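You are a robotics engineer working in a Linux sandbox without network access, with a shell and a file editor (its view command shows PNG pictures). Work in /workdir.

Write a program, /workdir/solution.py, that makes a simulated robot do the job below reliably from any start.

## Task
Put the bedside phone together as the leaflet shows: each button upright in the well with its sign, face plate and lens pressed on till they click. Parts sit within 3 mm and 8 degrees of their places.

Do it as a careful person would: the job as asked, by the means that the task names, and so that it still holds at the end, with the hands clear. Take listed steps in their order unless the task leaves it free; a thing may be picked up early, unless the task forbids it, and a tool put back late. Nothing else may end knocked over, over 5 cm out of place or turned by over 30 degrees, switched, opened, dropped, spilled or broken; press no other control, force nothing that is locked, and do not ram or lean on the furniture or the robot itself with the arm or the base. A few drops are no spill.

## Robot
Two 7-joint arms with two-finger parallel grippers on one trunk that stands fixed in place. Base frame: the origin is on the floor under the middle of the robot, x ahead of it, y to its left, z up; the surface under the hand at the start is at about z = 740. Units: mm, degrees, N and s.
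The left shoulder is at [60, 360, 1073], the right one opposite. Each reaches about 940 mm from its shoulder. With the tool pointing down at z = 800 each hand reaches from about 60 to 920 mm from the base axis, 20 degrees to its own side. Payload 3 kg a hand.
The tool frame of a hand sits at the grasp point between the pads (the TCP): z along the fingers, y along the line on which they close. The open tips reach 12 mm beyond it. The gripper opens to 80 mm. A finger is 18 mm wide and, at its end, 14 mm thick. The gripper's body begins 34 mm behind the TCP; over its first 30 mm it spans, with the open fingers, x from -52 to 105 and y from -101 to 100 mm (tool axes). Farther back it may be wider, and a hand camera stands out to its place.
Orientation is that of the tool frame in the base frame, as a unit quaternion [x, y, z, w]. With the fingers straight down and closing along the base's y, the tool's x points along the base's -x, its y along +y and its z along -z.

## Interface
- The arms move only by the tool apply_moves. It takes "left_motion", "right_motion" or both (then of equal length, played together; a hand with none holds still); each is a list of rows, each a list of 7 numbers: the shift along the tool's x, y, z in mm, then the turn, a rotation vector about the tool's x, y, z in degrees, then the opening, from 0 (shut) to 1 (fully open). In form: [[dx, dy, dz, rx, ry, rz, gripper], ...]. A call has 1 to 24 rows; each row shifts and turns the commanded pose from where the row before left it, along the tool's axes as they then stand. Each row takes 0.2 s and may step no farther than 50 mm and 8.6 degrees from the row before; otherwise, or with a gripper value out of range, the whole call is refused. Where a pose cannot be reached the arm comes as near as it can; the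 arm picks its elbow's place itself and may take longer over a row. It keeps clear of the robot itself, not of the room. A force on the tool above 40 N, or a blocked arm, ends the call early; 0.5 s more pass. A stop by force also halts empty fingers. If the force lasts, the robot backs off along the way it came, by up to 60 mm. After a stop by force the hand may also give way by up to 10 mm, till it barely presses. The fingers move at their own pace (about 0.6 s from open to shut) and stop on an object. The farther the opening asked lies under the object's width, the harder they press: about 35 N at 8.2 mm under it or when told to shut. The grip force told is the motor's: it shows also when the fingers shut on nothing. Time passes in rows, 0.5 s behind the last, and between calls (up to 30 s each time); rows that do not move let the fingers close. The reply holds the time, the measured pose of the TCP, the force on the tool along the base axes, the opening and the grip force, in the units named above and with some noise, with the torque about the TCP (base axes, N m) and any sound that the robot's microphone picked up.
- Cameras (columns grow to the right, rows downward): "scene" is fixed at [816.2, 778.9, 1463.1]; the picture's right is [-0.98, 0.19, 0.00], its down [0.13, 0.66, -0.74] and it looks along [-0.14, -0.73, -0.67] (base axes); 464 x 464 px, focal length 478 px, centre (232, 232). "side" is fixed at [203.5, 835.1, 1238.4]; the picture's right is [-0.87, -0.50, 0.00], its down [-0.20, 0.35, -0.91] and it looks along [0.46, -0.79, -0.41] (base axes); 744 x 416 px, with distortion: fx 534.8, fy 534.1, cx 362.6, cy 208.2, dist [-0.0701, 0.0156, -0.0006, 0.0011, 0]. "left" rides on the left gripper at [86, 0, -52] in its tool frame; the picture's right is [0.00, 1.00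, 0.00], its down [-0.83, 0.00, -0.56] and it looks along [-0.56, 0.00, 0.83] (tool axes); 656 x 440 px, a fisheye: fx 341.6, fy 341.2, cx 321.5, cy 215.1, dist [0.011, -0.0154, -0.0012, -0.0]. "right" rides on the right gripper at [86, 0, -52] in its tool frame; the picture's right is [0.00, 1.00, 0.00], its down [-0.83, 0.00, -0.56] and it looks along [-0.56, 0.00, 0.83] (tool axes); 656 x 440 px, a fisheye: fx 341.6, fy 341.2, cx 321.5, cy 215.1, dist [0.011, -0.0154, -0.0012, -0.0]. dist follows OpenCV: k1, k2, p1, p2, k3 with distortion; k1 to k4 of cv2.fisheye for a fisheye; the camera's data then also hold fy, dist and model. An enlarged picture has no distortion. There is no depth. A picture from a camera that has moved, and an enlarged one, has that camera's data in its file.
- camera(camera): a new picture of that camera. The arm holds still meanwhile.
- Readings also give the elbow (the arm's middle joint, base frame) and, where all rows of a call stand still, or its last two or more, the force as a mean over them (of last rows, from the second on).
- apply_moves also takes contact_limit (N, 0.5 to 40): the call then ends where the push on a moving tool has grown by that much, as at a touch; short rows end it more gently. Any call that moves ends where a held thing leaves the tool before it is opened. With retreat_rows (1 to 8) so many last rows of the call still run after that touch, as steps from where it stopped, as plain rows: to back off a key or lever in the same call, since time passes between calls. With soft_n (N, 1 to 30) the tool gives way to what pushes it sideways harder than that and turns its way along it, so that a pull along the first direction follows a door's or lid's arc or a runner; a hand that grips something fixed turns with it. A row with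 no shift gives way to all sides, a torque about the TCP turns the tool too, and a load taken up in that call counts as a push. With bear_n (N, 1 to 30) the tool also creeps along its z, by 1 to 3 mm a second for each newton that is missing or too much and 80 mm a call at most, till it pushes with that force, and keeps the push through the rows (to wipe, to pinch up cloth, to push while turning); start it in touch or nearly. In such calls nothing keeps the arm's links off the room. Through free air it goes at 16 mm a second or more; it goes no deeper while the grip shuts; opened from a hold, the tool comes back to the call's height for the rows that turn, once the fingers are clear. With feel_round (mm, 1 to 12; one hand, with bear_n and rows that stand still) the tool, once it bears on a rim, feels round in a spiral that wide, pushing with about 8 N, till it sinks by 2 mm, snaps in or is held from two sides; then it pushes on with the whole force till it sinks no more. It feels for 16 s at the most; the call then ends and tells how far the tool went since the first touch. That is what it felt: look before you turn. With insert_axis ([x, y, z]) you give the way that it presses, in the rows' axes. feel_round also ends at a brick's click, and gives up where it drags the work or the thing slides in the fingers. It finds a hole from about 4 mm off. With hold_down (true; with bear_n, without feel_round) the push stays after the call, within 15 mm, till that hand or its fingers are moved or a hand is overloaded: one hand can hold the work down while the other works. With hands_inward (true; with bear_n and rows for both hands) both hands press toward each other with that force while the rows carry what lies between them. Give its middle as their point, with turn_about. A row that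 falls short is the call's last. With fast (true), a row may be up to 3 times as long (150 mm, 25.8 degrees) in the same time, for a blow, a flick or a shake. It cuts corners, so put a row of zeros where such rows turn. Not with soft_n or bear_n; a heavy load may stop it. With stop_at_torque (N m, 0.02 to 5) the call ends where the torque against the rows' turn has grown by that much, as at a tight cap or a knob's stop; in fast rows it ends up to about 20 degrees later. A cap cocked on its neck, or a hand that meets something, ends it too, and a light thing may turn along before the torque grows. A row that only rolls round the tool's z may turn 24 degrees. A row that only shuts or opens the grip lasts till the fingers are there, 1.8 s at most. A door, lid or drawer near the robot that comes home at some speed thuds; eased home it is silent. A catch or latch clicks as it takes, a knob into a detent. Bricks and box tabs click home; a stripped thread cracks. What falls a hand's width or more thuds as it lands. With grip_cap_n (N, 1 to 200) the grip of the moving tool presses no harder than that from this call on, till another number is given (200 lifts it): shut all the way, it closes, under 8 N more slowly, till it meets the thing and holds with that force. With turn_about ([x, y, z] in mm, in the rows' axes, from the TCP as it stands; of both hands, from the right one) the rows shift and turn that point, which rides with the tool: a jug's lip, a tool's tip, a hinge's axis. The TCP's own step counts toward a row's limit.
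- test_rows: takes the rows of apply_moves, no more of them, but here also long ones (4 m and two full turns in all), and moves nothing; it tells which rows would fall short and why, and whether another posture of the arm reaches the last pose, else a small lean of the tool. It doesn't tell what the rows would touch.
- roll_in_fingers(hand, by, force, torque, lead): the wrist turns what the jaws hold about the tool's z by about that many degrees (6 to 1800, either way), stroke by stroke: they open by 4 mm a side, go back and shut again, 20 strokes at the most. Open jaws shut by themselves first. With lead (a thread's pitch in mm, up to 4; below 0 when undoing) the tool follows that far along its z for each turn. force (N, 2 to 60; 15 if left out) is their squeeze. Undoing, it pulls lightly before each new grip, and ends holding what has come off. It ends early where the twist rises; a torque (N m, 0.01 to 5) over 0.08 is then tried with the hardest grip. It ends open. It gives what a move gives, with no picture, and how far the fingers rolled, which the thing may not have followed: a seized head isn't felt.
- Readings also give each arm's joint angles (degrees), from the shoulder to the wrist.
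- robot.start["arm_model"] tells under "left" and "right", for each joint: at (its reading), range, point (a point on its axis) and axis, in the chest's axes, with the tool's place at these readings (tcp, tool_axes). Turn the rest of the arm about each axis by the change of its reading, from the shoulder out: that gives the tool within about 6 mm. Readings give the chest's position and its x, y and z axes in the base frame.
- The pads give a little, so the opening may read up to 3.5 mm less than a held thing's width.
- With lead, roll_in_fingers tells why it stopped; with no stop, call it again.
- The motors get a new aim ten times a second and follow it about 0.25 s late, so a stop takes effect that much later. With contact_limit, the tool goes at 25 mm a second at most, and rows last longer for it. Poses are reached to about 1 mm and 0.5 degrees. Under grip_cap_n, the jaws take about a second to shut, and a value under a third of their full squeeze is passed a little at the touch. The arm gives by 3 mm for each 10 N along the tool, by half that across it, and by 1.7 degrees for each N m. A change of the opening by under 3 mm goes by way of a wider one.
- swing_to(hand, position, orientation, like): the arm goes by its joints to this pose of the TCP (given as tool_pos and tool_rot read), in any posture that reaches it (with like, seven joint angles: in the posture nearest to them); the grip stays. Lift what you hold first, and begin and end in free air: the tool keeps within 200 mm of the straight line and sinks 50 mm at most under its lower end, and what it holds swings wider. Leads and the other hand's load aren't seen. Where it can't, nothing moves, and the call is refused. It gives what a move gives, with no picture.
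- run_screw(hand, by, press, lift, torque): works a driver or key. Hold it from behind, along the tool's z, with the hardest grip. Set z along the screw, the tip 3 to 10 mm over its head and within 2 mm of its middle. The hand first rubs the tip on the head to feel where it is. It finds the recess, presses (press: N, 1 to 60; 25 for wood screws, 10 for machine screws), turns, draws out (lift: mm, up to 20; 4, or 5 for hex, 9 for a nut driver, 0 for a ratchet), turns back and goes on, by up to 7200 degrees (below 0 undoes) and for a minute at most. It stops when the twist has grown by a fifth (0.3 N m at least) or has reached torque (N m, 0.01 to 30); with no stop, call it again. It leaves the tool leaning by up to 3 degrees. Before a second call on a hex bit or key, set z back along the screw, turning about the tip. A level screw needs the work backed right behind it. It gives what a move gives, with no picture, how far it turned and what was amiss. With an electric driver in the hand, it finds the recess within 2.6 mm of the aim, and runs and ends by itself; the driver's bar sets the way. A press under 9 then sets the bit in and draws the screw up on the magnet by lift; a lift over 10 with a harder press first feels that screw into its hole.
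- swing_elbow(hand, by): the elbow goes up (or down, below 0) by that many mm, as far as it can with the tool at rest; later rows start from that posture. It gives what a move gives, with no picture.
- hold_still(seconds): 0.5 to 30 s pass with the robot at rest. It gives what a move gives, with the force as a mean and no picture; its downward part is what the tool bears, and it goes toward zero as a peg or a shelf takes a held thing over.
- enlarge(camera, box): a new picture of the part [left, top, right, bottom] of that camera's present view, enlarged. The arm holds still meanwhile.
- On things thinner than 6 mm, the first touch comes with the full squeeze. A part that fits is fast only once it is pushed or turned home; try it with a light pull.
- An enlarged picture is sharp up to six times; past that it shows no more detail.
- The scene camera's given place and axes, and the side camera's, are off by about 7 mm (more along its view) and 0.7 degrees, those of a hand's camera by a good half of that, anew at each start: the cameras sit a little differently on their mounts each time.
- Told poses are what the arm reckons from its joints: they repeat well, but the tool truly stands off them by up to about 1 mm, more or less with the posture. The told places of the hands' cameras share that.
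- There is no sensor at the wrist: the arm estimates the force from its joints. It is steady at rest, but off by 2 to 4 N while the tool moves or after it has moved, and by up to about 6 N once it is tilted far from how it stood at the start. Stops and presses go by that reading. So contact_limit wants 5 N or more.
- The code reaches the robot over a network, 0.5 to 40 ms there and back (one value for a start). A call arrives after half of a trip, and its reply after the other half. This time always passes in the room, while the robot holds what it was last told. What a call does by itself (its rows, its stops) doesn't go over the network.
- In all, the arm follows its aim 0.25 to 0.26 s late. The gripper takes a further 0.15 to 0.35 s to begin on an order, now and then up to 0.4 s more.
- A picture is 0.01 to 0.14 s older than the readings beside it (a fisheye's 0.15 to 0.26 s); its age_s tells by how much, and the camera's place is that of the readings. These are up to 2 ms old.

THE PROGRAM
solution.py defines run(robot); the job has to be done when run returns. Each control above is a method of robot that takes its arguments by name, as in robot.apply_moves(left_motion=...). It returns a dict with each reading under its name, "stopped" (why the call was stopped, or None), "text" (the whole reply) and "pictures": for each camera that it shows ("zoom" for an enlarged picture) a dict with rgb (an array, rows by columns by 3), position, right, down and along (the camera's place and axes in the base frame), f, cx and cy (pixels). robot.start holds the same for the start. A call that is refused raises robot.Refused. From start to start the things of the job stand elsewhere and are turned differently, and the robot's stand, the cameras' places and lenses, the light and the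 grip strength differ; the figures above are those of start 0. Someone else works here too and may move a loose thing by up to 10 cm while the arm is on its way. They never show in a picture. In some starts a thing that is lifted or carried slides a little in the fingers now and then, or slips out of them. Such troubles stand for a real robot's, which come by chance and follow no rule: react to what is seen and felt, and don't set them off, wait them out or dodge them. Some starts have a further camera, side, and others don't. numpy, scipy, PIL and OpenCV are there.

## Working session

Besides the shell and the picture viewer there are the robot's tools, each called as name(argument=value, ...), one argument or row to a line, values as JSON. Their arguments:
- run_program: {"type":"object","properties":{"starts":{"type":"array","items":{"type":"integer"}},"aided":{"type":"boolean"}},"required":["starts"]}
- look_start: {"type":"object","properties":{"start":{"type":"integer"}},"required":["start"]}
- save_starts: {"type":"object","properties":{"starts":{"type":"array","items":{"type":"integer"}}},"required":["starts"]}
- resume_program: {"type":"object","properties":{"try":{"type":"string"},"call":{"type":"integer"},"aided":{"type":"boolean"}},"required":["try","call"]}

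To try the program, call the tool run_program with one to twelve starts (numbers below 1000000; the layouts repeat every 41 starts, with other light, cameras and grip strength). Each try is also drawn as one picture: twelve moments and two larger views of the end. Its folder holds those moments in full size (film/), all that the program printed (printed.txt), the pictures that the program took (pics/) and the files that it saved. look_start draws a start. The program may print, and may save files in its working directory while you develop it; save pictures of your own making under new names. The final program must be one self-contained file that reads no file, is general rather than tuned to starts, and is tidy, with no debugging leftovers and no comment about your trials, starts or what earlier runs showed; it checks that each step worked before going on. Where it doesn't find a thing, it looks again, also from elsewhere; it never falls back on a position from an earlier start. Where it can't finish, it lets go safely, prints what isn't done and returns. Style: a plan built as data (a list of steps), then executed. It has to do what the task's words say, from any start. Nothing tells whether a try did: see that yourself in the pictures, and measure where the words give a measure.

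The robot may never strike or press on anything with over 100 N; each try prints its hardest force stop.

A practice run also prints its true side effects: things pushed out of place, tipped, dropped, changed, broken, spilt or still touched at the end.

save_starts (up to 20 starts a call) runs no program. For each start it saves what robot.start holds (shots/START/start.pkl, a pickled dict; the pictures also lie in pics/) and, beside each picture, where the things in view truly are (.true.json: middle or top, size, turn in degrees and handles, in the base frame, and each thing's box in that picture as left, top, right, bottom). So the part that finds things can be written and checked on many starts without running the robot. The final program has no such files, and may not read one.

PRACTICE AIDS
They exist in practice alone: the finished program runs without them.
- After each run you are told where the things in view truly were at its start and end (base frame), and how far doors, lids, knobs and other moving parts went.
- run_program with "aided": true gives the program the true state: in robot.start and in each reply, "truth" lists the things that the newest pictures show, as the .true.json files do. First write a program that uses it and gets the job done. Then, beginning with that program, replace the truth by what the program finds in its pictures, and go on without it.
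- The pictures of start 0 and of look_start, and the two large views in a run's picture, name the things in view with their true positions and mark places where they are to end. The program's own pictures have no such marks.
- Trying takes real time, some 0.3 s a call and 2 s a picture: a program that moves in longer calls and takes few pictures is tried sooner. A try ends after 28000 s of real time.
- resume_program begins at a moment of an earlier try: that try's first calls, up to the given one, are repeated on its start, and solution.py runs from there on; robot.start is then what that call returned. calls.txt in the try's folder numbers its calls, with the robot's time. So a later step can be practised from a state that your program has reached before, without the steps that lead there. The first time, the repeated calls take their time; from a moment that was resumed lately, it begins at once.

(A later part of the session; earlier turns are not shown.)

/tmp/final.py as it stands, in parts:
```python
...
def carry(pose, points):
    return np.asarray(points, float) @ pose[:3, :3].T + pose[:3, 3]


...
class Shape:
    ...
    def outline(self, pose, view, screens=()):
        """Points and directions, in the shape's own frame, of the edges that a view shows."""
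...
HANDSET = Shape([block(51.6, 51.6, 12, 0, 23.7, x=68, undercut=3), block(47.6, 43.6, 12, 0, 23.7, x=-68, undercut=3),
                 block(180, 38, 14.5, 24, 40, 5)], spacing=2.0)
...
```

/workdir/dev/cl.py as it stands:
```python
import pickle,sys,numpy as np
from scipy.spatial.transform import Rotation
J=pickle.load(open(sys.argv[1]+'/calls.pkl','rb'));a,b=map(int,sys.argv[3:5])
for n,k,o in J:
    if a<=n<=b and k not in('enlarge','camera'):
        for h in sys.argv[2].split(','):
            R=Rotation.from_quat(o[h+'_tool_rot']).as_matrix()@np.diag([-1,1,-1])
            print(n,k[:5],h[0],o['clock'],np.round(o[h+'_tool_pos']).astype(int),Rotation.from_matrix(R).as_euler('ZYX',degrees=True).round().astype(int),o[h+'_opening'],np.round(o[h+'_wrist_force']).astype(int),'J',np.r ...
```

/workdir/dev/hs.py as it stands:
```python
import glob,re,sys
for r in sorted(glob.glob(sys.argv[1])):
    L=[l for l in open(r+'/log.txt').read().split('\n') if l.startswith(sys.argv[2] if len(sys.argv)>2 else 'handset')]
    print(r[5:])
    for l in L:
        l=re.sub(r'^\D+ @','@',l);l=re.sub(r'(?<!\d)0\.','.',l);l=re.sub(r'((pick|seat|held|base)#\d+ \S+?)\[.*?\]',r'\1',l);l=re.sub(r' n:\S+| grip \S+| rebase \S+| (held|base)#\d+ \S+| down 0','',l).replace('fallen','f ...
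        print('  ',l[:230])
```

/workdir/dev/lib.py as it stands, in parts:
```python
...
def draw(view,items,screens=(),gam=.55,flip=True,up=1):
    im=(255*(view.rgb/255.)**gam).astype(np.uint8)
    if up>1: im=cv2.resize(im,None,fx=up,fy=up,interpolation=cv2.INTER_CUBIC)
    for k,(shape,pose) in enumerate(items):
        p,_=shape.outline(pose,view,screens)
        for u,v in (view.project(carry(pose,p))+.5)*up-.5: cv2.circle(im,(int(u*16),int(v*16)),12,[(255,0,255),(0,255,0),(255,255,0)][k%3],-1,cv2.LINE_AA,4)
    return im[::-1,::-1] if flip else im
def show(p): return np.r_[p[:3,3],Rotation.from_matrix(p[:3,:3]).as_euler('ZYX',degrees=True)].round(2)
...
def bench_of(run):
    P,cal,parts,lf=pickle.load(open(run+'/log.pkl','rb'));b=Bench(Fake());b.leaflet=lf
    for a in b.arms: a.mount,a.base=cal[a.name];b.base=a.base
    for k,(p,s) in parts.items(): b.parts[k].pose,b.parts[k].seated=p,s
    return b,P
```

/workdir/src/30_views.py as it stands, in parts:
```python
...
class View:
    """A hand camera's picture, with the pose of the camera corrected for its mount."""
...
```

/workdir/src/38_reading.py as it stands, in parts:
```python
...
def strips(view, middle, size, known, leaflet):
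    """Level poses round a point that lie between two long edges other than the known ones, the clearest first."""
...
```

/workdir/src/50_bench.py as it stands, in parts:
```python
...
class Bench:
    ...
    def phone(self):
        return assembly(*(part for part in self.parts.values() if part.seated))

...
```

run_program(
  starts=[20,6,7,8,9,10,11,5],
)

```text
start 20: the program ran to its end; ended at 1534 s after 666 calls; force stops 0; side effects: none; picture: runs/043_start20/film.png
truly, at the start (base frame, mm): one button middle [290.0, -156.0, 751.0], turned 135.0 degrees; two button middle [390.0, -186.0, 751.0], turned 148.0 degrees; three button middle [387.0, -279.0, 751.0], turned -152.0 degrees; four button middle [312.0, 78.0, 751.0], turned -111.0 degrees; five button middle [650.0, -260.0, 751.0], turned 12.0 degrees; six button middle [464.0, -314.0, 751.0], turned -104.0 degrees; seven button middle [503.0, -119.0, 751.0], turned 123.0 degrees; eight button middle [477.0, -194.0, 751.0], turned 75.0 degrees; nine button middle [262.0, 62.0, 751.0], turned -17.0 degrees; star button middle [248.0, -114.0, 751.0], turned 176.0 degrees; zero button middle [517.0, -261.0, 751.0], turned -138.0 degrees; hash button middle [288.0, -243.0, 751.0], turned 29.0 degrees; red service button middle [430.0, -135.0, 751.0], turned -89.0 degrees; green service button middle [341.0, -309.0, 751.0], turned 148.0 degrees; blue service button middle [561.0, -345.0, 751.0], turned -125.0 degrees; hook plunger middle [302.0, 149.0, 752.0], turned -114.0 degrees
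truly, at the end (base frame, mm): one button middle [474.0, 12.0, 771.0], turned -90.0 degrees; two button middle [474.0, -16.0, 771.0], turned -90.0 degrees; three button middle [474.0, -44.0, 771.0], turned -90.0 degrees; four button middle [450.0, 12.0, 771.0], turned -90.0 degrees; five button middle [450.0, -16.0, 771.0], turned -89.0 degrees; six button middle [451.0, -44.0, 771.0], turned -90.0 degrees; seven button middle [426.0, 12.0, 771.0], turned -90.0 degrees; eight button middle [426.0, -16.0, 771.0], turned -90.0 degrees; nine button middle [426.0, -44.0, 771.0], turned -90.0 degrees; star button middle [402.0, 11.0, 771.0], turned 90.0 degrees; zero button middle [402.0, -16.0, 771.0], turned -90.0 degrees; hash button middle [402.0, -45.0, 771.0], turned 90.0 degrees; red service button middle [534.0, 12.0, 771.0], turned -90.0 degrees; green service button middle [534.0, -16.0, 771.0], turned -89.0 degrees; blue service button middle [535.0, -43.0, 771.0], turned -90.0 degrees; hook plunger middle [501.0, 84.0, 770.0], turned -91.0 degrees
lay the face plate on: TEST DROP
lay the face plate on: TEST DROP
lay the handset in its cradle: TEST DROP
lay the handset in its cradle: TEST DROP

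start 6: the program ran to its end; ended at 1172 s after 518 calls; force stops 0; side effects: none; picture: runs/043_start6/film.png
truly, at the start (base frame, mm): one button middle [575.0, -260.0, 751.0], turned 94.0 degrees; two button middle [507.0, -232.0, 751.0], turned 122.0 degrees; three button middle [413.0, 34.0, 751.0], turned 65.0 degrees; four button middle [621.0, -77.0, 751.0], turned -9.0 degrees; five button middle [443.0, 173.0, 751.0], turned 39.0 degrees; six button middle [463.0, -184.0, 751.0], turned 1.0 degrees; seven button middle [461.0, 128.0, 751.0], turned -5.0 degrees; eight button middle [384.0, -209.0, 751.0], turned 35.0 degrees; nine button middle [714.0, -103.0, 751.0], turned 101.0 degrees; star button middle [448.0, -270.0, 751.0], turned 168.0 degrees; zero button middle [469.0, 81.0, 751.0], turned -30.0 degrees; hash button middle [728.0, -40.0, 751.0], turned 68.0 degrees; red service button middle [593.0, -176.0, 751.0], turned -146.0 degrees; green service button middle [547.0, -317.0, 751.0], turned 4.0 degrees; blue service button middle [681.0, -47.0, 751.0], turned -91.0 degrees; hook plunger middle [488.0, 267.0, 752.0], turned 16.0 degrees
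truly, at the end (base frame, mm): one button middle [623.0, 112.0, 771.0], turned -90.0 degrees; two button middle [623.0, 84.0, 771.0], turned -90.0 degrees; three button middle [623.0, 56.0, 771.0], turned -90.0 degrees; four button middle [599.0, 112.0, 771.0], turned -91.0 degrees; five button middle [599.0, 84.0, 771.0], turned -90.0 degrees; six button middle [599.0, 56.0, 771.0], turned -89.0 degrees; seven button middle [575.0, 112.0, 771.0], turned -90.0 degrees; eight button middle [575.0, 84.0, 771.0], turned -90.0 degrees; nine button middle [575.0, 56.0, 771.0], turned -90.0 degrees; star button middle [551.0, 112.0, 771.0], turned 90.0 degrees; zero button middle [551.0, 84.0, 771.0], turned -91.0 degrees; hash button middle [551.0, 56.0, 771.0], turned -90.0 degrees; red service button middle [682.0, 112.0, 771.0], turned 90.0 degrees; green service button middle [683.0, 84.0, 771.0], turned 89.0 degrees; blue service button middle [682.0, 55.0, 771.0], turned -90.0 degrees; hook plunger middle [650.0, 184.0, 770.0], turned 0.0 degrees
lay the face plate on: TEST DROP
lay the face plate on: TEST DROP
lay the handset in its cradle: TEST DROP
lay the handset in its cradle: TEST DROP

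start 7: the program ran to its end; ended at 1221 s after 550 calls; force stops 0; side effects: none; picture: runs/043_start7/film.png
truly, at the start (base frame, mm): one button middle [529.0, 12.0, 751.0], turned 9.0 degrees; two button middle [760.0, -185.0, 751.0], turned 141.0 degrees; three button middle [645.0, -8.0, 751.0], turned 7.0 degrees; four button middle [817.0, -98.0, 751.0], turned -66.0 degrees; five button middle [771.0, -124.0, 751.0], turned 175.0 degrees; six button middle [676.0, -293.0, 751.0], turned -8.0 degrees; seven button middle [636.0, -125.0, 751.0], turned 173.0 degrees; eight button middle [721.0, -133.0, 751.0], turned -34.0 degrees; nine button middle [804.0, -169.0, 751.0], turned 175.0 degrees; star button middle [631.0, -48.0, 751.0], turned -45.0 degrees; zero button middle [719.0, -282.0, 751.0], turned 105.0 degrees; hash button middle [630.0, -272.0, 751.0], turned -22.0 degrees; red service button middle [575.0, -52.0, 751.0], turned 75.0 degrees; green service button middle [582.0, 48.0, 751.0], turned -5.0 degrees; blue service button middle [685.0, -191.0, 751.0], turned 148.0 degrees; hook plunger middle [633.0, 138.0, 752.0], turned -180.0 degrees
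truly, at the end (base frame, mm): one button middle [773.0, 112.0, 771.0], turned -90.0 degrees; two button middle [773.0, 84.0, 771.0], turned -90.0 degrees; three button middle [773.0, 56.0, 771.0], turned -90.0 degrees; four button middle [749.0, 112.0, 771.0], turned -90.0 degrees; five button middle [749.0, 84.0, 771.0], turned -90.0 degrees; six button middle [749.0, 56.0, 771.0], turned -90.0 degrees; seven button middle [725.0, 112.0, 771.0], turned -90.0 degrees; eight button middle [725.0, 84.0, 771.0], turned -90.0 degrees; nine button middle [725.0, 56.0, 771.0], turned -89.0 degrees; star button middle [701.0, 112.0, 771.0], turned 90.0 degrees; zero button middle [701.0, 84.0, 771.0], turned -90.0 degrees; hash button middle [701.0, 56.0, 771.0], turned -90.0 degrees; red service button middle [833.0, 112.0, 771.0], turned -90.0 degrees; green service button middle [833.0, 84.0, 771.0], turned -90.0 degrees; blue service button middle [833.0, 57.0, 771.0], turned -90.0 degrees; hook plunger middle [800.0, 184.0, 770.0], turned 91.0 degrees
lay the face plate on: TEST DROP
lay the face plate on: TEST DROP
lay the handset in its cradle: TEST DROP
lay the handset in its cradle: TEST DROP

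start 8: the program ran to its end; ended at 1273 s after 563 calls; force stops 0; side effects: none; picture: runs/043_start8/film.png
truly, at the start (base frame, mm): one button middle [554.0, -278.0, 751.0], turned 99.0 degrees; two button middle [637.0, -280.0, 751.0], turned -89.0 degrees; three button middle [666.0, -398.0, 751.0], turned -86.0 degrees; four button middle [776.0, -113.0, 751.0], turned -138.0 degrees; five button middle [558.0, -174.0, 751.0], turned 133.0 degrees; six button middle [697.0, -179.0, 751.0], turned 30.0 degrees; seven button middle [647.0, -63.0, 751.0], turned -169.0 degrees; eight button middle [576.0, -17.0, 751.0], turned 73.0 degrees; nine button middle [864.0, -245.0, 751.0], turned -32.0 degrees; star button middle [866.0, -181.0, 751.0], turned 13.0 degrees; zero button middle [689.0, -132.0, 751.0], turned -167.0 degrees; hash button middle [777.0, -69.0, 751.0], turned -114.0 degrees; red service button middle [847.0, -118.0, 751.0], turned -133.0 degrees; green service button middle [802.0, -274.0, 751.0], turned 132.0 degrees; blue service button middle [709.0, -355.0, 751.0], turned -19.0 degrees; hook plunger middle [614.0, -15.0, 752.0], turned -20.0 degrees
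truly, at the end (base frame, mm): one button middle [773.0, 62.0, 771.0], turned -90.0 degrees; two button middle [773.0, 34.0, 771.0], turned -90.0 degrees; three button middle [773.0, 7.0, 771.0], turned -90.0 degrees; four button middle [749.0, 63.0, 771.0], turned -90.0 degrees; five button middle [749.0, 35.0, 771.0], turned -90.0 degrees; six button middle [749.0, 6.0, 771.0], turned -90.0 degrees; seven button middle [725.0, 62.0, 771.0], turned -90.0 degrees; eight button middle [725.0, 34.0, 771.0], turned -90.0 degrees; nine button middle [725.0, 6.0, 771.0], turned -89.0 degrees; star button middle [701.0, 62.0, 771.0], turned 90.0 degrees; zero button middle [701.0, 34.0, 771.0], turned -89.0 degrees; hash button middle [701.0, 6.0, 771.0], turned -90.0 degrees; red service button middle [833.0, 62.0, 771.0], turned 90.0 degrees; green service button middle [833.0, 34.0, 771.0], turned -90.0 degrees; blue service button middle [833.0, 6.0, 771.0], turned 90.0 degrees; hook plunger middle [800.0, 134.0, 770.0], turned -90.0 degrees
lay the face plate on: TEST DROP
lay the face plate on: TEST DROP
lay the handset in its cradle: TEST DROP
lay the handset in its cradle: TEST DROP

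start 9: the program ran to its end; ended at 1166 s after 527 calls; force stops 0; side effects: none; picture: runs/043_start9/film.png
truly, at the start (base frame, mm): one button middle [657.0, -168.0, 751.0], turned -128.0 degrees; two button middle [549.0, 13.0, 751.0], turned -110.0 degrees; three button middle [704.0, -136.0, 751.0], turned 50.0 degrees; four button middle [624.0, 70.0, 751.0], turned 106.0 degrees; five button middle [701.0, -236.0, 751.0], turned -95.0 degrees; six button middle [609.0, 131.0, 751.0], turned -120.0 degrees; seven button middle [609.0, -117.0, 751.0], turned 14.0 degrees; eight button middle [638.0, -239.0, 751.0], turned 168.0 degrees; nine button middle [641.0, 217.0, 751.0], turned 154.0 degrees; star button middle [812.0, -69.0, 751.0], turned -102.0 degrees; zero button middle [541.0, 106.0, 751.0], turned 69.0 degrees; hash button middle [853.0, -257.0, 751.0], turned -69.0 degrees; red service button middle [663.0, -7.0, 751.0], turned 4.0 degrees; green service button middle [642.0, 269.0, 751.0], turned -5.0 degrees; blue service button middle [580.0, -305.0, 751.0], turned 16.0 degrees; hook plunger middle [559.0, 254.0, 752.0], turned 128.0 degrees
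truly, at the end (base frame, mm): one button middle [773.0, 112.0, 771.0], turned -90.0 degrees; two button middle [773.0, 84.0, 771.0], turned -90.0 degrees; three button middle [773.0, 56.0, 771.0], turned -90.0 degrees; four button middle [750.0, 112.0, 771.0], turned -90.0 degrees; five button middle [750.0, 84.0, 771.0], turned -90.0 degrees; six button middle [750.0, 56.0, 771.0], turned -91.0 degrees; seven button middle [725.0, 112.0, 771.0], turned -91.0 degrees; eight button middle [725.0, 84.0, 771.0], turned -90.0 degrees; nine button middle [726.0, 57.0, 771.0], turned -91.0 degrees; star button middle [702.0, 112.0, 771.0], turned -91.0 degrees; zero button middle [701.0, 84.0, 771.0], turned -90.0 degrees; hash button middle [702.0, 57.0, 771.0], turned -90.0 degrees; red service button middle [833.0, 112.0, 771.0], turned -90.0 degrees; green service button middle [833.0, 84.0, 771.0], turned -90.0 degrees; blue service button middle [834.0, 56.0, 771.0], turned -90.0 degrees; hook plunger middle [801.0, 184.0, 770.0], turned -88.0 degrees
lay the face plate on: the fingers didn't get it
lay the face plate on: TEST DROP
lay the face plate on: TEST DROP
lay the handset in its cradle: TEST DROP
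lay the handset in its cradle: TEST DROP

start 10: the program ran to its end; ended at 1405 s after 615 calls; force stops 0; side effects: none; picture: runs/043_start10/film.png
truly, at the start (base frame, mm): one button middle [597.0, 3.0, 751.0], turned -131.0 degrees; two button middle [553.0, -255.0, 751.0], turned -138.0 degrees; three button middle [760.0, -233.0, 751.0], turned -166.0 degrees; four button middle [838.0, -224.0, 751.0], turned -36.0 degrees; five button middle [579.0, -209.0, 751.0], turned 52.0 degrees; six button middle [658.0, -144.0, 751.0], turned 138.0 degrees; seven button middle [614.0, -99.0, 751.0], turned -176.0 degrees; eight button middle [751.0, -292.0, 751.0], turned 110.0 degrees; nine button middle [542.0, 82.0, 751.0], turned 47.0 degrees; star button middle [798.0, -300.0, 751.0], turned -136.0 degrees; zero button middle [709.0, -278.0, 751.0], turned -111.0 degrees; hash button middle [609.0, -342.0, 751.0], turned 65.0 degrees; red service button middle [758.0, -156.0, 751.0], turned -131.0 degrees; green service button middle [646.0, -407.0, 751.0], turned 39.0 degrees; blue service button middle [905.0, -350.0, 751.0], turned 43.0 degrees; hook plunger middle [598.0, 193.0, 752.0], turned 172.0 degrees
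truly, at the end (base frame, mm): one button middle [773.0, 13.0, 771.0], turned -90.0 degrees; two button middle [773.0, -15.0, 771.0], turned -90.0 degrees; three button middle [773.0, -43.0, 771.0], turned -89.0 degrees; four button middle [749.0, 12.0, 771.0], turned -90.0 degrees; five button middle [750.0, -15.0, 771.0], turned -90.0 degrees; six button middle [749.0, -44.0, 771.0], turned -90.0 degrees; seven button middle [725.0, 12.0, 771.0], turned -90.0 degrees; eight button middle [725.0, -16.0, 771.0], turned -91.0 degrees; nine button middle [725.0, -44.0, 771.0], turned -90.0 degrees; star button middle [701.0, 12.0, 771.0], turned -90.0 degrees; zero button middle [701.0, -16.0, 771.0], turned -90.0 degrees; hash button middle [701.0, -44.0, 771.0], turned -90.0 degrees; red service button middle [833.0, 12.0, 771.0], turned -90.0 degrees; green service button middle [833.0, -16.0, 771.0], turned -90.0 degrees; blue service button middle [833.0, -44.0, 771.0], turned 90.0 degrees; hook plunger middle [800.0, 84.0, 770.0], turned 0.0 degrees
put button 4 in its well: it isn't where it was
lay the face plate on: TEST DROP
lay the face plate on: TEST DROP
lay the handset in its cradle: TEST DROP
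lay the handset in its cradle: TEST DROP
lay the handset in its cradle: it wasn't found
not done: lay the handset in its cradle
not done: check the finished phone

start 11: the program ran to its end; ended at 1118 s after 499 calls; force stops 0; side effects: none; picture: runs/043_start11/film.png
truly, at the start (base frame, mm): one button middle [733.0, -212.0, 751.0], turned 83.0 degrees; two button middle [489.0, 62.0, 751.0], turned 27.0 degrees; three button middle [566.0, -54.0, 751.0], turned -98.0 degrees; four button middle [453.0, 168.0, 751.0], turned 124.0 degrees; five button middle [909.0, -151.0, 751.0], turned -129.0 degrees; six button middle [565.0, -157.0, 751.0], turned 119.0 degrees; seven button middle [547.0, -102.0, 751.0], turned 175.0 degrees; eight button middle [661.0, -56.0, 751.0], turned -94.0 degrees; nine button middle [567.0, -253.0, 751.0], turned -133.0 degrees; star button middle [537.0, 104.0, 751.0], turned 165.0 degrees; zero button middle [739.0, -12.0, 751.0], turned -68.0 degrees; hash button middle [720.0, -157.0, 751.0], turned -123.0 degrees; red service button middle [795.0, -122.0, 751.0], turned -143.0 degrees; green service button middle [612.0, -159.0, 751.0], turned -144.0 degrees; blue service button middle [461.0, -184.0, 751.0], turned 174.0 degrees; hook plunger middle [452.0, 11.0, 752.0], turned 137.0 degrees
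truly, at the end (base frame, mm): one button middle [673.0, 112.0, 771.0], turned -90.0 degrees; two button middle [673.0, 84.0, 771.0], turned -90.0 degrees; three button middle [673.0, 57.0, 771.0], turned -90.0 degrees; four button middle [649.0, 112.0, 771.0], turned -89.0 degrees; five button middle [649.0, 84.0, 771.0], turned -90.0 degrees; six button middle [649.0, 56.0, 771.0], turned -89.0 degrees; seven button middle [625.0, 113.0, 771.0], turned -90.0 degrees; eight button middle [625.0, 84.0, 771.0], turned -90.0 degrees; nine button middle [625.0, 57.0, 771.0], turned -90.0 degrees; star button middle [601.0, 112.0, 771.0], turned -90.0 degrees; zero button middle [601.0, 84.0, 771.0], turned -90.0 degrees; hash button middle [601.0, 56.0, 771.0], turned -90.0 degrees; red service button middle [733.0, 112.0, 771.0], turned -90.0 degrees; green service button middle [733.0, 85.0, 771.0], turned -91.0 degrees; blue service button middle [733.0, 57.0, 771.0], turned 90.0 degrees; hook plunger middle [700.0, 184.0, 770.0], turned 180.0 degrees
lay the face plate on: TEST DROP
lay the face plate on: TEST DROP
lay the handset in its cradle: TEST DROP
lay the handset in its cradle: TEST DROP

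start 5: the program ran to its end; ended at 1288 s after 552 calls; force stops 0; side effects: none; picture: runs/043_start5/film.png
truly, at the start (base frame, mm): one button middle [667.0, -326.0, 751.0], turned 7.0 degrees; two button middle [920.0, -243.0, 751.0], turned -72.0 degrees; three button middle [543.0, -145.0, 751.0], turned -102.0 degrees; four button middle [616.0, -113.0, 751.0], turned 34.0 degrees; five button middle [577.0, 130.0, 751.0], turned 29.0 degrees; six button middle [644.0, -260.0, 751.0], turned 32.0 degrees; seven button middle [704.0, -453.0, 751.0], turned -160.0 degrees; eight button middle [779.0, -251.0, 751.0], turned 70.0 degrees; nine button middle [790.0, -162.0, 751.0], turned -65.0 degrees; star button middle [670.0, -123.0, 751.0], turned -141.0 degrees; zero button middle [608.0, -336.0, 751.0], turned -33.0 degrees; hash button middle [609.0, -209.0, 751.0], turned 49.0 degrees; red service button middle [552.0, -61.0, 751.0], turned -77.0 degrees; green service button middle [848.0, -152.0, 751.0], turned 156.0 degrees; blue service button middle [828.0, -273.0, 751.0], turned -106.0 degrees; hook plunger middle [573.0, 266.0, 752.0], turned -25.0 degrees
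truly, at the end (base frame, mm): one button middle [773.0, 12.0, 771.0], turned -90.0 degrees; two button middle [773.0, -15.0, 771.0], turned -90.0 degrees; three button middle [773.0, -43.0, 771.0], turned -90.0 degrees; four button middle [749.0, 13.0, 771.0], turned -90.0 degrees; five button middle [749.0, -15.0, 771.0], turned -90.0 degrees; six button middle [750.0, -44.0, 771.0], turned -90.0 degrees; seven button middle [725.0, 12.0, 771.0], turned -89.0 degrees; eight button middle [725.0, -16.0, 771.0], turned -90.0 degrees; nine button middle [725.0, -44.0, 771.0], turned -90.0 degrees; star button middle [702.0, 13.0, 771.0], turned -90.0 degrees; zero button middle [701.0, -16.0, 771.0], turned -89.0 degrees; hash button middle [701.0, -44.0, 771.0], turned -90.0 degrees; red service button middle [833.0, 12.0, 771.0], turned 90.0 degrees; green service button middle [833.0, -15.0, 771.0], turned 90.0 degrees; blue service button middle [834.0, -44.0, 771.0], turned -90.0 degrees; hook plunger middle [800.0, 84.0, 770.0], turned 180.0 degrees
put button green in its well: it isn't where it was
lay the face plate on: TEST DROP
lay the face plate on: TEST DROP
lay the handset in its cradle: TEST DROP
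lay the handset in its cradle: TEST DROP
```

```bash
cd /workdir && cp dev/final_042.py solution.py; python dev/hs.py 'runs/043_*' handset | cut -c1-330
```

```text
043_start10
   @463 l [-90 -10] w38 STAGE[-195 -105] pick#111 .70 [-.3 -.0 1.3] seat#113 .57
   @476 l [180 0] w38 pick#114 .73 DROP f#115 .49[-226 -35 24]L175 f#116 .48[-226 -34 19]L180
   @495 r [90 -31] wNone pick#117 .45 [-.3 .5 .3] f#118 .42[-40 -122 24]L104 f#119 .42[-40 -122 25]L105
   @515 r [133 -35] wNone pick#120 .46 [-.4 .0 .2] f#121 .52[-175 -181 19]L1 f#122 .52[-174 -181 19]L0
   @533 l [0 0] w38 reset False pick#123 .66 DROP seat#124 .17 f#125 .27[-4 99 42]L101 seat#126 .21 f#127 .33[-4 84 16]L135 f#128 .00 seat#129 .16 f#130 .29[-242 -59 44]L121 large .30 .30 .33 .18 large .31 .32 .35 .18 large .29 .31 .
043_start11
   @458 l [0 0] w38 pick#112 .70 DROP seat#113 .20 f#114 .56[-10 161 18]L1 f#115 .64[-10 161 20]L0
   @479 l [0 0] w38 pick#116 .68 DROP seat#117 .59 seat#118 .68 seat#119 .93 seat#120 .59
043_start20
   @524 l [-103 28] wNone STAGE[-165 -195] pick#107 .64 [.5 -.0 1.8] f#108 .64[-165 -196 19]L0 f#109 .56[-165 -195 20]L0
   @544 l [0 10] w38 pick#110 .78 DROP seat#111 .17 f#112 .47[-10 52 49]L0 f#113 .57[-10 52 50]L0
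   @566 l [-135 10] wNone STAGE[-165 -195] pick#114 .70 [.2 -.2 .2] f#115 .59[-163 -196 17]L0 f#116 .61[-165 -195 20]L0
   @586 l [0 10] w38 pick#117 .80 DROP f#118 .56[-163 -97 19]L180 f#119 .55[-162 -97 21]L180
   @606 l [-90 56] wNone pick#120 .47 [-.1 -.3 .7] f#121 .49[-39 -121 23]L100 f#122 .53[-39 -122 25]L100
   @624 r [-179 -30] wNone pick#123 .46 [.6 .3 .5] reset False f#124 .52[-106 -194 19]L1 f#125 .54[-105 -194 20]L1
   @647 r [0 20] w38 pick#126 .68 [.4 .2 .0] seat#129 .52 seat#130 .62 seat#131 .92 seat#132 .55
043_start5
   @457 l [180 0] w38 pick#115 .79 DROP seat#116 .17 f#117 .56[-3 89 49]L0 f#118 .59[-3 89 49]L0
   @478 l [-90 -0] wNone STAGE[-195 -90] pick#119 .73 [-.3 -.2 -.4] f#120 .59[-194 -90 19]L1 f#121 .57[-194 -90 19]L0
   @496 l [0 0] w38 pick#122 .73 DROP f#123 .48[-119 -8 42]L15 f#124 .68[-120 -7 47]L18
   @515 l [-90 8] wNone STAGE[-195 -90] pick#125 .75 [.6 -.6 -.3] f#126 .58[-193 -93 18]L1 f#127 .63[-194 -93 20]L0
   @533 l [0 0] w38 pick#128 .74 [.4 -.2 .4] seat#131 .75 seat#132 .72 seat#133 .90 seat#134 .60
043_start6
   @413 l [0 10] w38 pick#103 .77 DROP seat#104 .21 f#105 .57[-55 199 19]L0 f#106 .64[-54 199 21]L0
   @434 l [0 10] w38 pick#107 .75 DROP seat#108 .21 f#109 .58[-17 166 20]L180 f#110 .51[-17 166 19]L180
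   @455 l [90 56] wNone pick#111 .49 [.2 -.3 -.6] f#112 .51[-41 122 23]L102 f#113 .56[-41 122 24]L103
   @474 l [137 -33] wNone pick#114 .61 [-.4 -.6 .3] f#115 .63[-179 -189 19]L1 reset False f#116 .54[-179 -189 20]L0
   @497 l [180 0] w38 pick#117 .74 [-.1 .0 .4] seat#120 .73 seat#121 .71 seat#122 .93 seat#123 .68
043_start7
   @491 l [0 0] w38 pick#121 .77 DROP f#122 .58[-63 256 18]L0 f#123 .65[-62 255 19]L0
   @510 l [0 0] w38 pick#124 .71 DROP seat#125 .19 f#126 .58[-39 172 18]L1 f#127 .60[-38 172 20]L0
   @531 l [0 0] w38 pick#128 .77 [.5 -.1 .4] seat#131 .69 seat#132 .71 seat#133 .88 seat#134 .64
043_start8
   @485 l [180 0] w38 pick#119 .83 DROP f#120 .58[-149 245 18]L1 f#121 .66[-149 245 19]L0
   @504 l [0 0] w38 pick#122 .79 DROP seat#123 .16 f#124 .51[-39 109 35]L13 f#125 .53[-39 109 37]L13
   @525 l [-90 -1] wNone STAGE[-195 -75] pick#126 .72 [.0 -.3 .4] f#127 .58[-192 -73 18]L1 f#128 .59[-192 -73 19]L0
   @544 l [0 0] w38 pick#129 .75 [-.6 -.6 .7] seat#132 .75 seat#133 .74 seat#134 .87 seat#135 .62
043_start9
   @467 l [0 -10] w38 pick#115 .70 DROP seat#116 .20 f#117 .50[10 135 19]L1 f#118 .60[10 135 20]L0
   @488 l [-90 0] wNone STAGE[-195 -135] pick#119 .61 [-.1 .7 .3] f#120 .57[-195 -134 17]L1 f#121 .57[-194 -135 19]L1
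   @507 l [0 0] w38 pick#122 .66 DROP seat#123 .55 seat#124 .69 seat#125 .86 seat#126 .56
```

View /workdir/runs/043_start10/film.png

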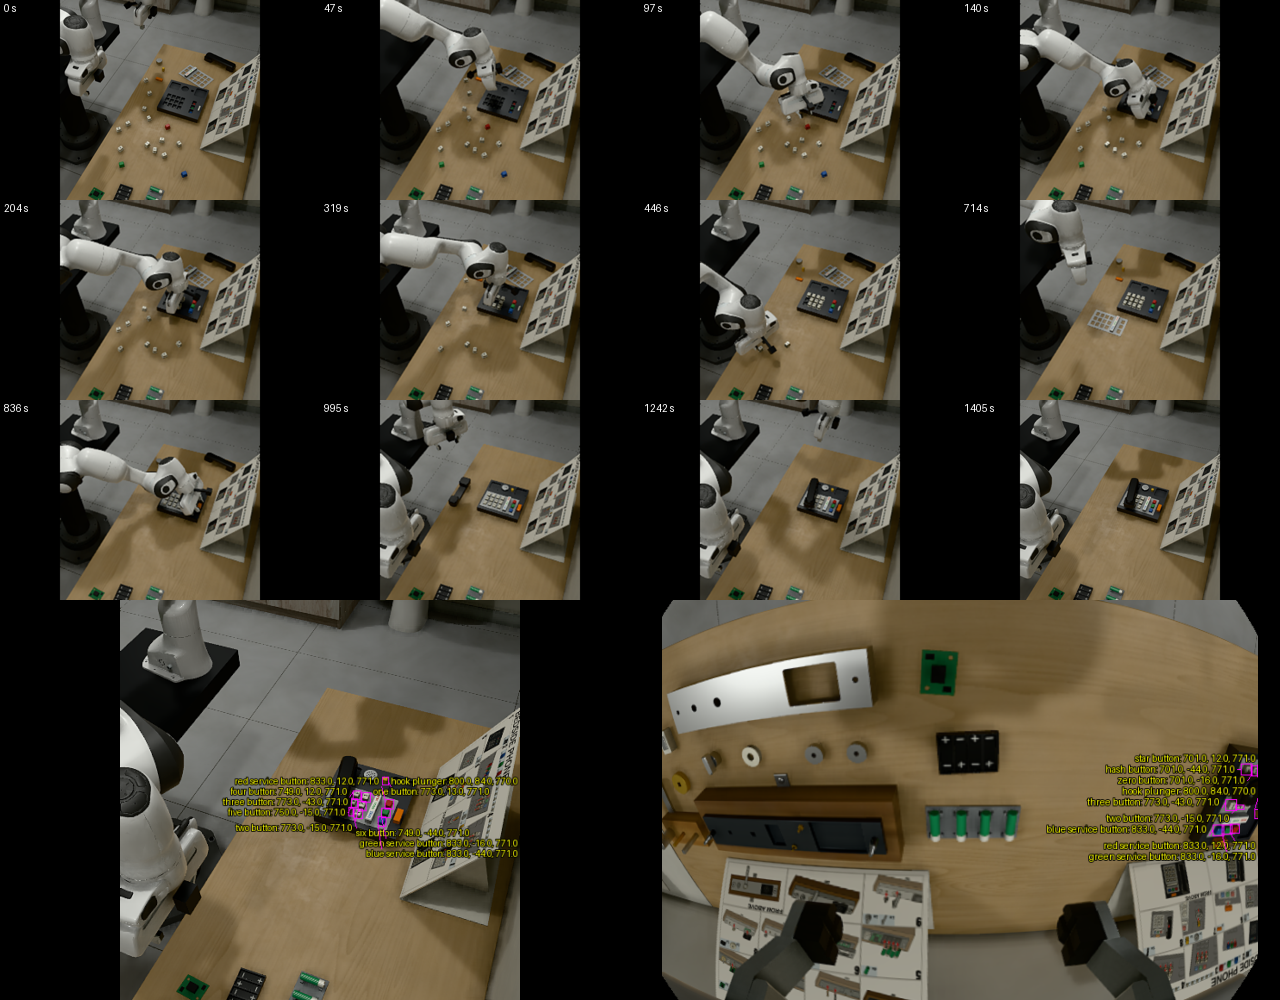

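```bash
cd /workdir && cat > /tmp/p.py <<'E'
exec(open('/workdir/dev/lib.py').read())
b,P=bench_of('runs/043_start10');ims=[]
for i in(125,128,130):
    e=P[i];vs=[View(p,e[3]) for p in e[2]];middle=e[5][:3,3];base=e[7]
    known=carry(base,b.phone.outline(base,vs[0])[0])
    g=strips(vs[0],middle,HANDSET.size,known,b.leaflet)
    print(i,carry(inv(base),middle),[show(inv(base)@x)[[0,1,3]].round().tolist() for x in g[:8]])
    ims+=[cv2.resize(draw(v,[]),(400,400)) for v in vs]
cv2.imwrite('pics/a.png',np.vstack([np.hstack(ims[0::2]),np.hstack(ims[1::2])])[...,::-1])
E
python /tmp/p.py; python dev/cl.py runs/043_start10 left 538 546 | cut -c1-70
```

```text
125 [ 1.   64.   41.54] [[65.0, 3.0, 90.0], [-115.0, 8.0, 90.0], [-21.0, 99.0, 2.0], [95.0, 31.0, 92.0], [-54.0, -22.0, 102.0], [-83.0, -80.0, 90.0], [86.0, -74.0, 92.0], [-4.0, -104.0, -0.0]]
128 [-4.45 72.65 32.34] [[-20.0, 72.0, 90.0], [-20.0, 112.0, 90.0], [-75.0, 78.0, 102.0], [-64.0, 64.0, 90.0], [-1.0, 100.0, -0.0], [-68.0, 48.0, 104.0], [-29.0, 36.0, -0.0], [-32.0, 61.0, 136.0]]
130 [-59.15 -95.94  41.54] [[-267.0, -120.0, 90.0], [-263.0, -192.0, 90.0], [-267.0, -89.0, 88.0], [-264.0, -233.0, 88.0], [-223.0, -92.0, 90.0], [-211.0, -40.0, 90.0], [-223.0, -148.0, 90.0], [-64.0, -20.0, 100.0]]
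538 apply l 1186.2 [ 598 -161  824] [-140    0    0] 49.6 [0 2 1] J [ 
540 apply l 1187.7 [ 599 -162  797] [-140    0    0] 49.6 [0 0 3] J [ 
541 apply l 1190.0 [ 598 -162  769] [-140    0    0] 49.6 [0 0 3] J [ 
542 apply l 1191.7 [ 598 -162  769] [-140    0    0] 37.7 [0 0 2] J [ 
543 apply l 1196.8 [769  71 839] [-8  0  0] 46.7 [0 0 2] J [ 33  58 -1
544 apply l 1198.2 [769  71 840] [-8  0  0] 0.0 [0 0 1] J [ 32  58 -16
545 apply l 1199.9 [769  71 840] [-8  0  0] 46.1 [0 0 1] J [ 33  58 -1
546 apply l 1202.2 [770  71 905] [-8  0  0] 46.1 [ 0  2 -1] J [ 34  53
```

View /workdir/pics/a.png

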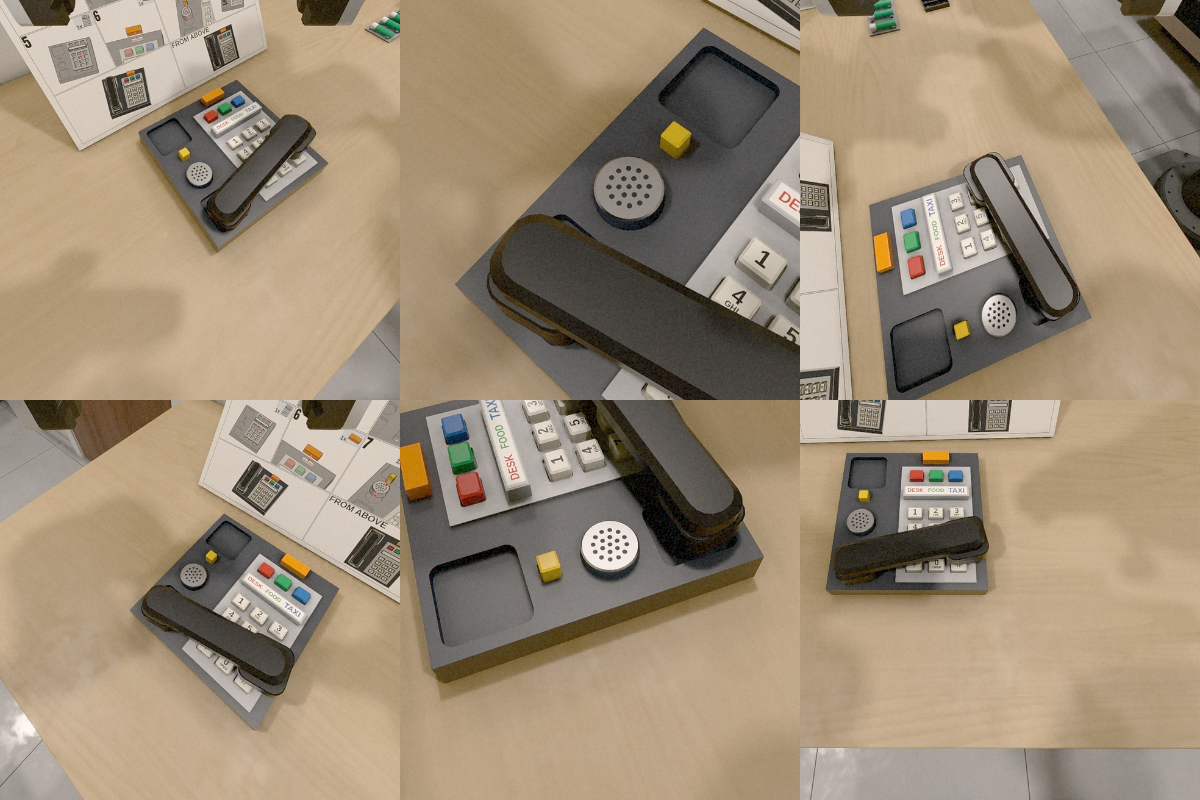

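```bash
cd /workdir && ls src && grep -n "def find_landed" -A70 src/*.py | head -150; cat /tmp/p.py
```

```text
00_head.py
10_geometry.py
20_kit.py
25_parts.py
30_views.py
35_finding.py
37_spotting.py
38_reading.py
40_arm.py
50_bench.py
55_planning.py
60_hands.py
90_plan.py
src/50_bench.py:315:    def find_landed(self, part, point):
src/50_bench.py-316-        """Looks for a large part that may lie anyhow, widely round a point."""
src/50_bench.py-317-        middle = np.r_[point[:2], self.base[2, 3] + 40]
src/50_bench.py-318-        arm, views = self.two_views(middle + ring(400, 400, 120, 0), 400)
src/50_bench.py-319-        if not views:
src/50_bench.py-320-            return
src/50_bench.py-321-        bodies = [(self.phone, arm.base), *self.loose()]
src/50_bench.py-322-        known = np.vstack([carry(pose, shape.outline(pose, views[0])[0]) for shape, pose in bodies])
src/50_bench.py-323-        guesses = strips(views[0], middle, part.shape.size, known, self.leaflet)[:3]
src/50_bench.py-324-        guesses.append(frame((*part.trail[-1][:2, 3], middle[2] + 10), heading(part.trail[-1])))
src/50_bench.py-325-        rough = best(locate(*views, part.shape, landings(views[0], part.kind, guess, arm.base[2, 3]), 30, arm.base,
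src/50_bench.py-326-                            self.screens(arm)[1:]) for guess in guesses)
src/50_bench.py-327-        LOG("fallen", part, views, arm, *rough, [frame(middle)])
src/50_bench.py-328-        if rough.share > 0.3:
src/50_bench.py-329-            turns = itertools.product((-3, 0, 3, 177, 180, 183), (-3, 0, 3), (-10, 0, 10))
src/50_bench.py-330-            self.look_round(part, [rough.pose @ frame(part.shape.middle, *turn) @ frame(-part.shape.middle)
src/50_bench.py-331-                                   for turn in turns])
src/50_bench.py-332-
src/50_bench.py-333-    def find_fallen(self, part, angle, spots):
src/50_bench.py-334-        """Looks for a small part that may lie anyhow, on the base or at some spots on the table."""
src/50_bench.py-335-        if BASE.distance(self.base, part.lost_at) < 150 and (
src/50_bench.py-336-                arm := self.look_from(self.arms, carry(self.base, (0, 0, DECK)), 300, angle[1] - 8, angle[2])):
src/50_bench.py-337-            view = arm.close_up(carry(arm.base, ring(240, 240, 0, DECK)))
src/50_bench.py-338-            lamp = LENS, arm.base @ frame(self.parts["lens"].seat)
src/50_bench.py-339-            spots = spots + spots_on_base(view, arm.base, part.paint, [lamp, *self.bodies(arm.base)[1:]])
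src/50_bench.py-340-        for point in sorted(spots, key=lambda spot: norm(spot - part.lost_at))[:4]:
src/50_bench.py-341-            if part.pose is None:
src/50_bench.py-342-                self.forget_unnamed(point)
src/50_bench.py-343-                self.look_round(part, tumbles(part.kind, point))
src/50_bench.py-344-
src/50_bench.py-345-    def find(self, part):
src/50_bench.py-346-        """Looks for a part in its seat, then round where it was lost, then everywhere."""
src/50_bench.py-347-        seat = carry(self.base, part.seat)
src/50_bench.py-348-        for angle, bounce in zip(ANGLES, BOUNCES) if part.trail else ():
src/50_bench.py-349-            if part.pose is None and norm(part.trail[-1][:2, 3] - seat[:2]) < 30:
src/50_bench.py-350-                if arm := self.look_from(self.arms, seat, 260, *angle[1:]):
src/50_bench.py-351-                    self.check_place(arm, part, frame(part.seat))
src/50_bench.py-352-            if part.pose is None and part.kind.large:
src/50_bench.py-353-                self.find_landed(part, part.lost_at + bounce)
src/50_bench.py-354-            if part.pose is None:
src/50_bench.py-355-                spots = self.scan(np.r_[part.lost_at[:2], self.base[2, 3]], angle, angle is not ANGLES[0])
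src/50_bench.py-356-                if part.pose is None and not part.kind.large:
src/50_bench.py-357-                    self.find_fallen(part, angle, spots)
src/50_bench.py-358-            if part.pose is None:
src/50_bench.py-359-                self.sides.append(self.sides.pop(0))
src/50_bench.py-360-        self.sides = list(SIDES)
src/50_bench.py-361-        if part.pose is None:
src/50_bench.py-362-            self.survey()
src/50_bench.py-363-        if part.pose is None:
src/50_bench.py-364-            raise Setback("it wasn't found")
src/50_bench.py-365-
src/50_bench.py-366-
exec(open('/workdir/dev/lib.py').read())
b,P=bench_of('runs/043_start10');ims=[]
for i in(125,128,130):
    e=P[i];vs=[View(p,e[3]) for p in e[2]];middle=e[5][:3,3];base=e[7]
    known=carry(base,b.phone.outline(base,vs[0])[0])
    g=strips(vs[0],middle,HANDSET.size,known,b.leaflet)
    print(i,carry(inv(base),middle),[show(inv(base)@x)[[0,1,3]].round().tolist() for x in g[:8]])
    ims+=[cv2.resize(draw(v,[]),(400,400)) for v in vs]
cv2.imwrite('pics/a.png',np.vstack([np.hstack(ims[0::2]),np.hstack(ims[1::2])])[...,::-1])
```

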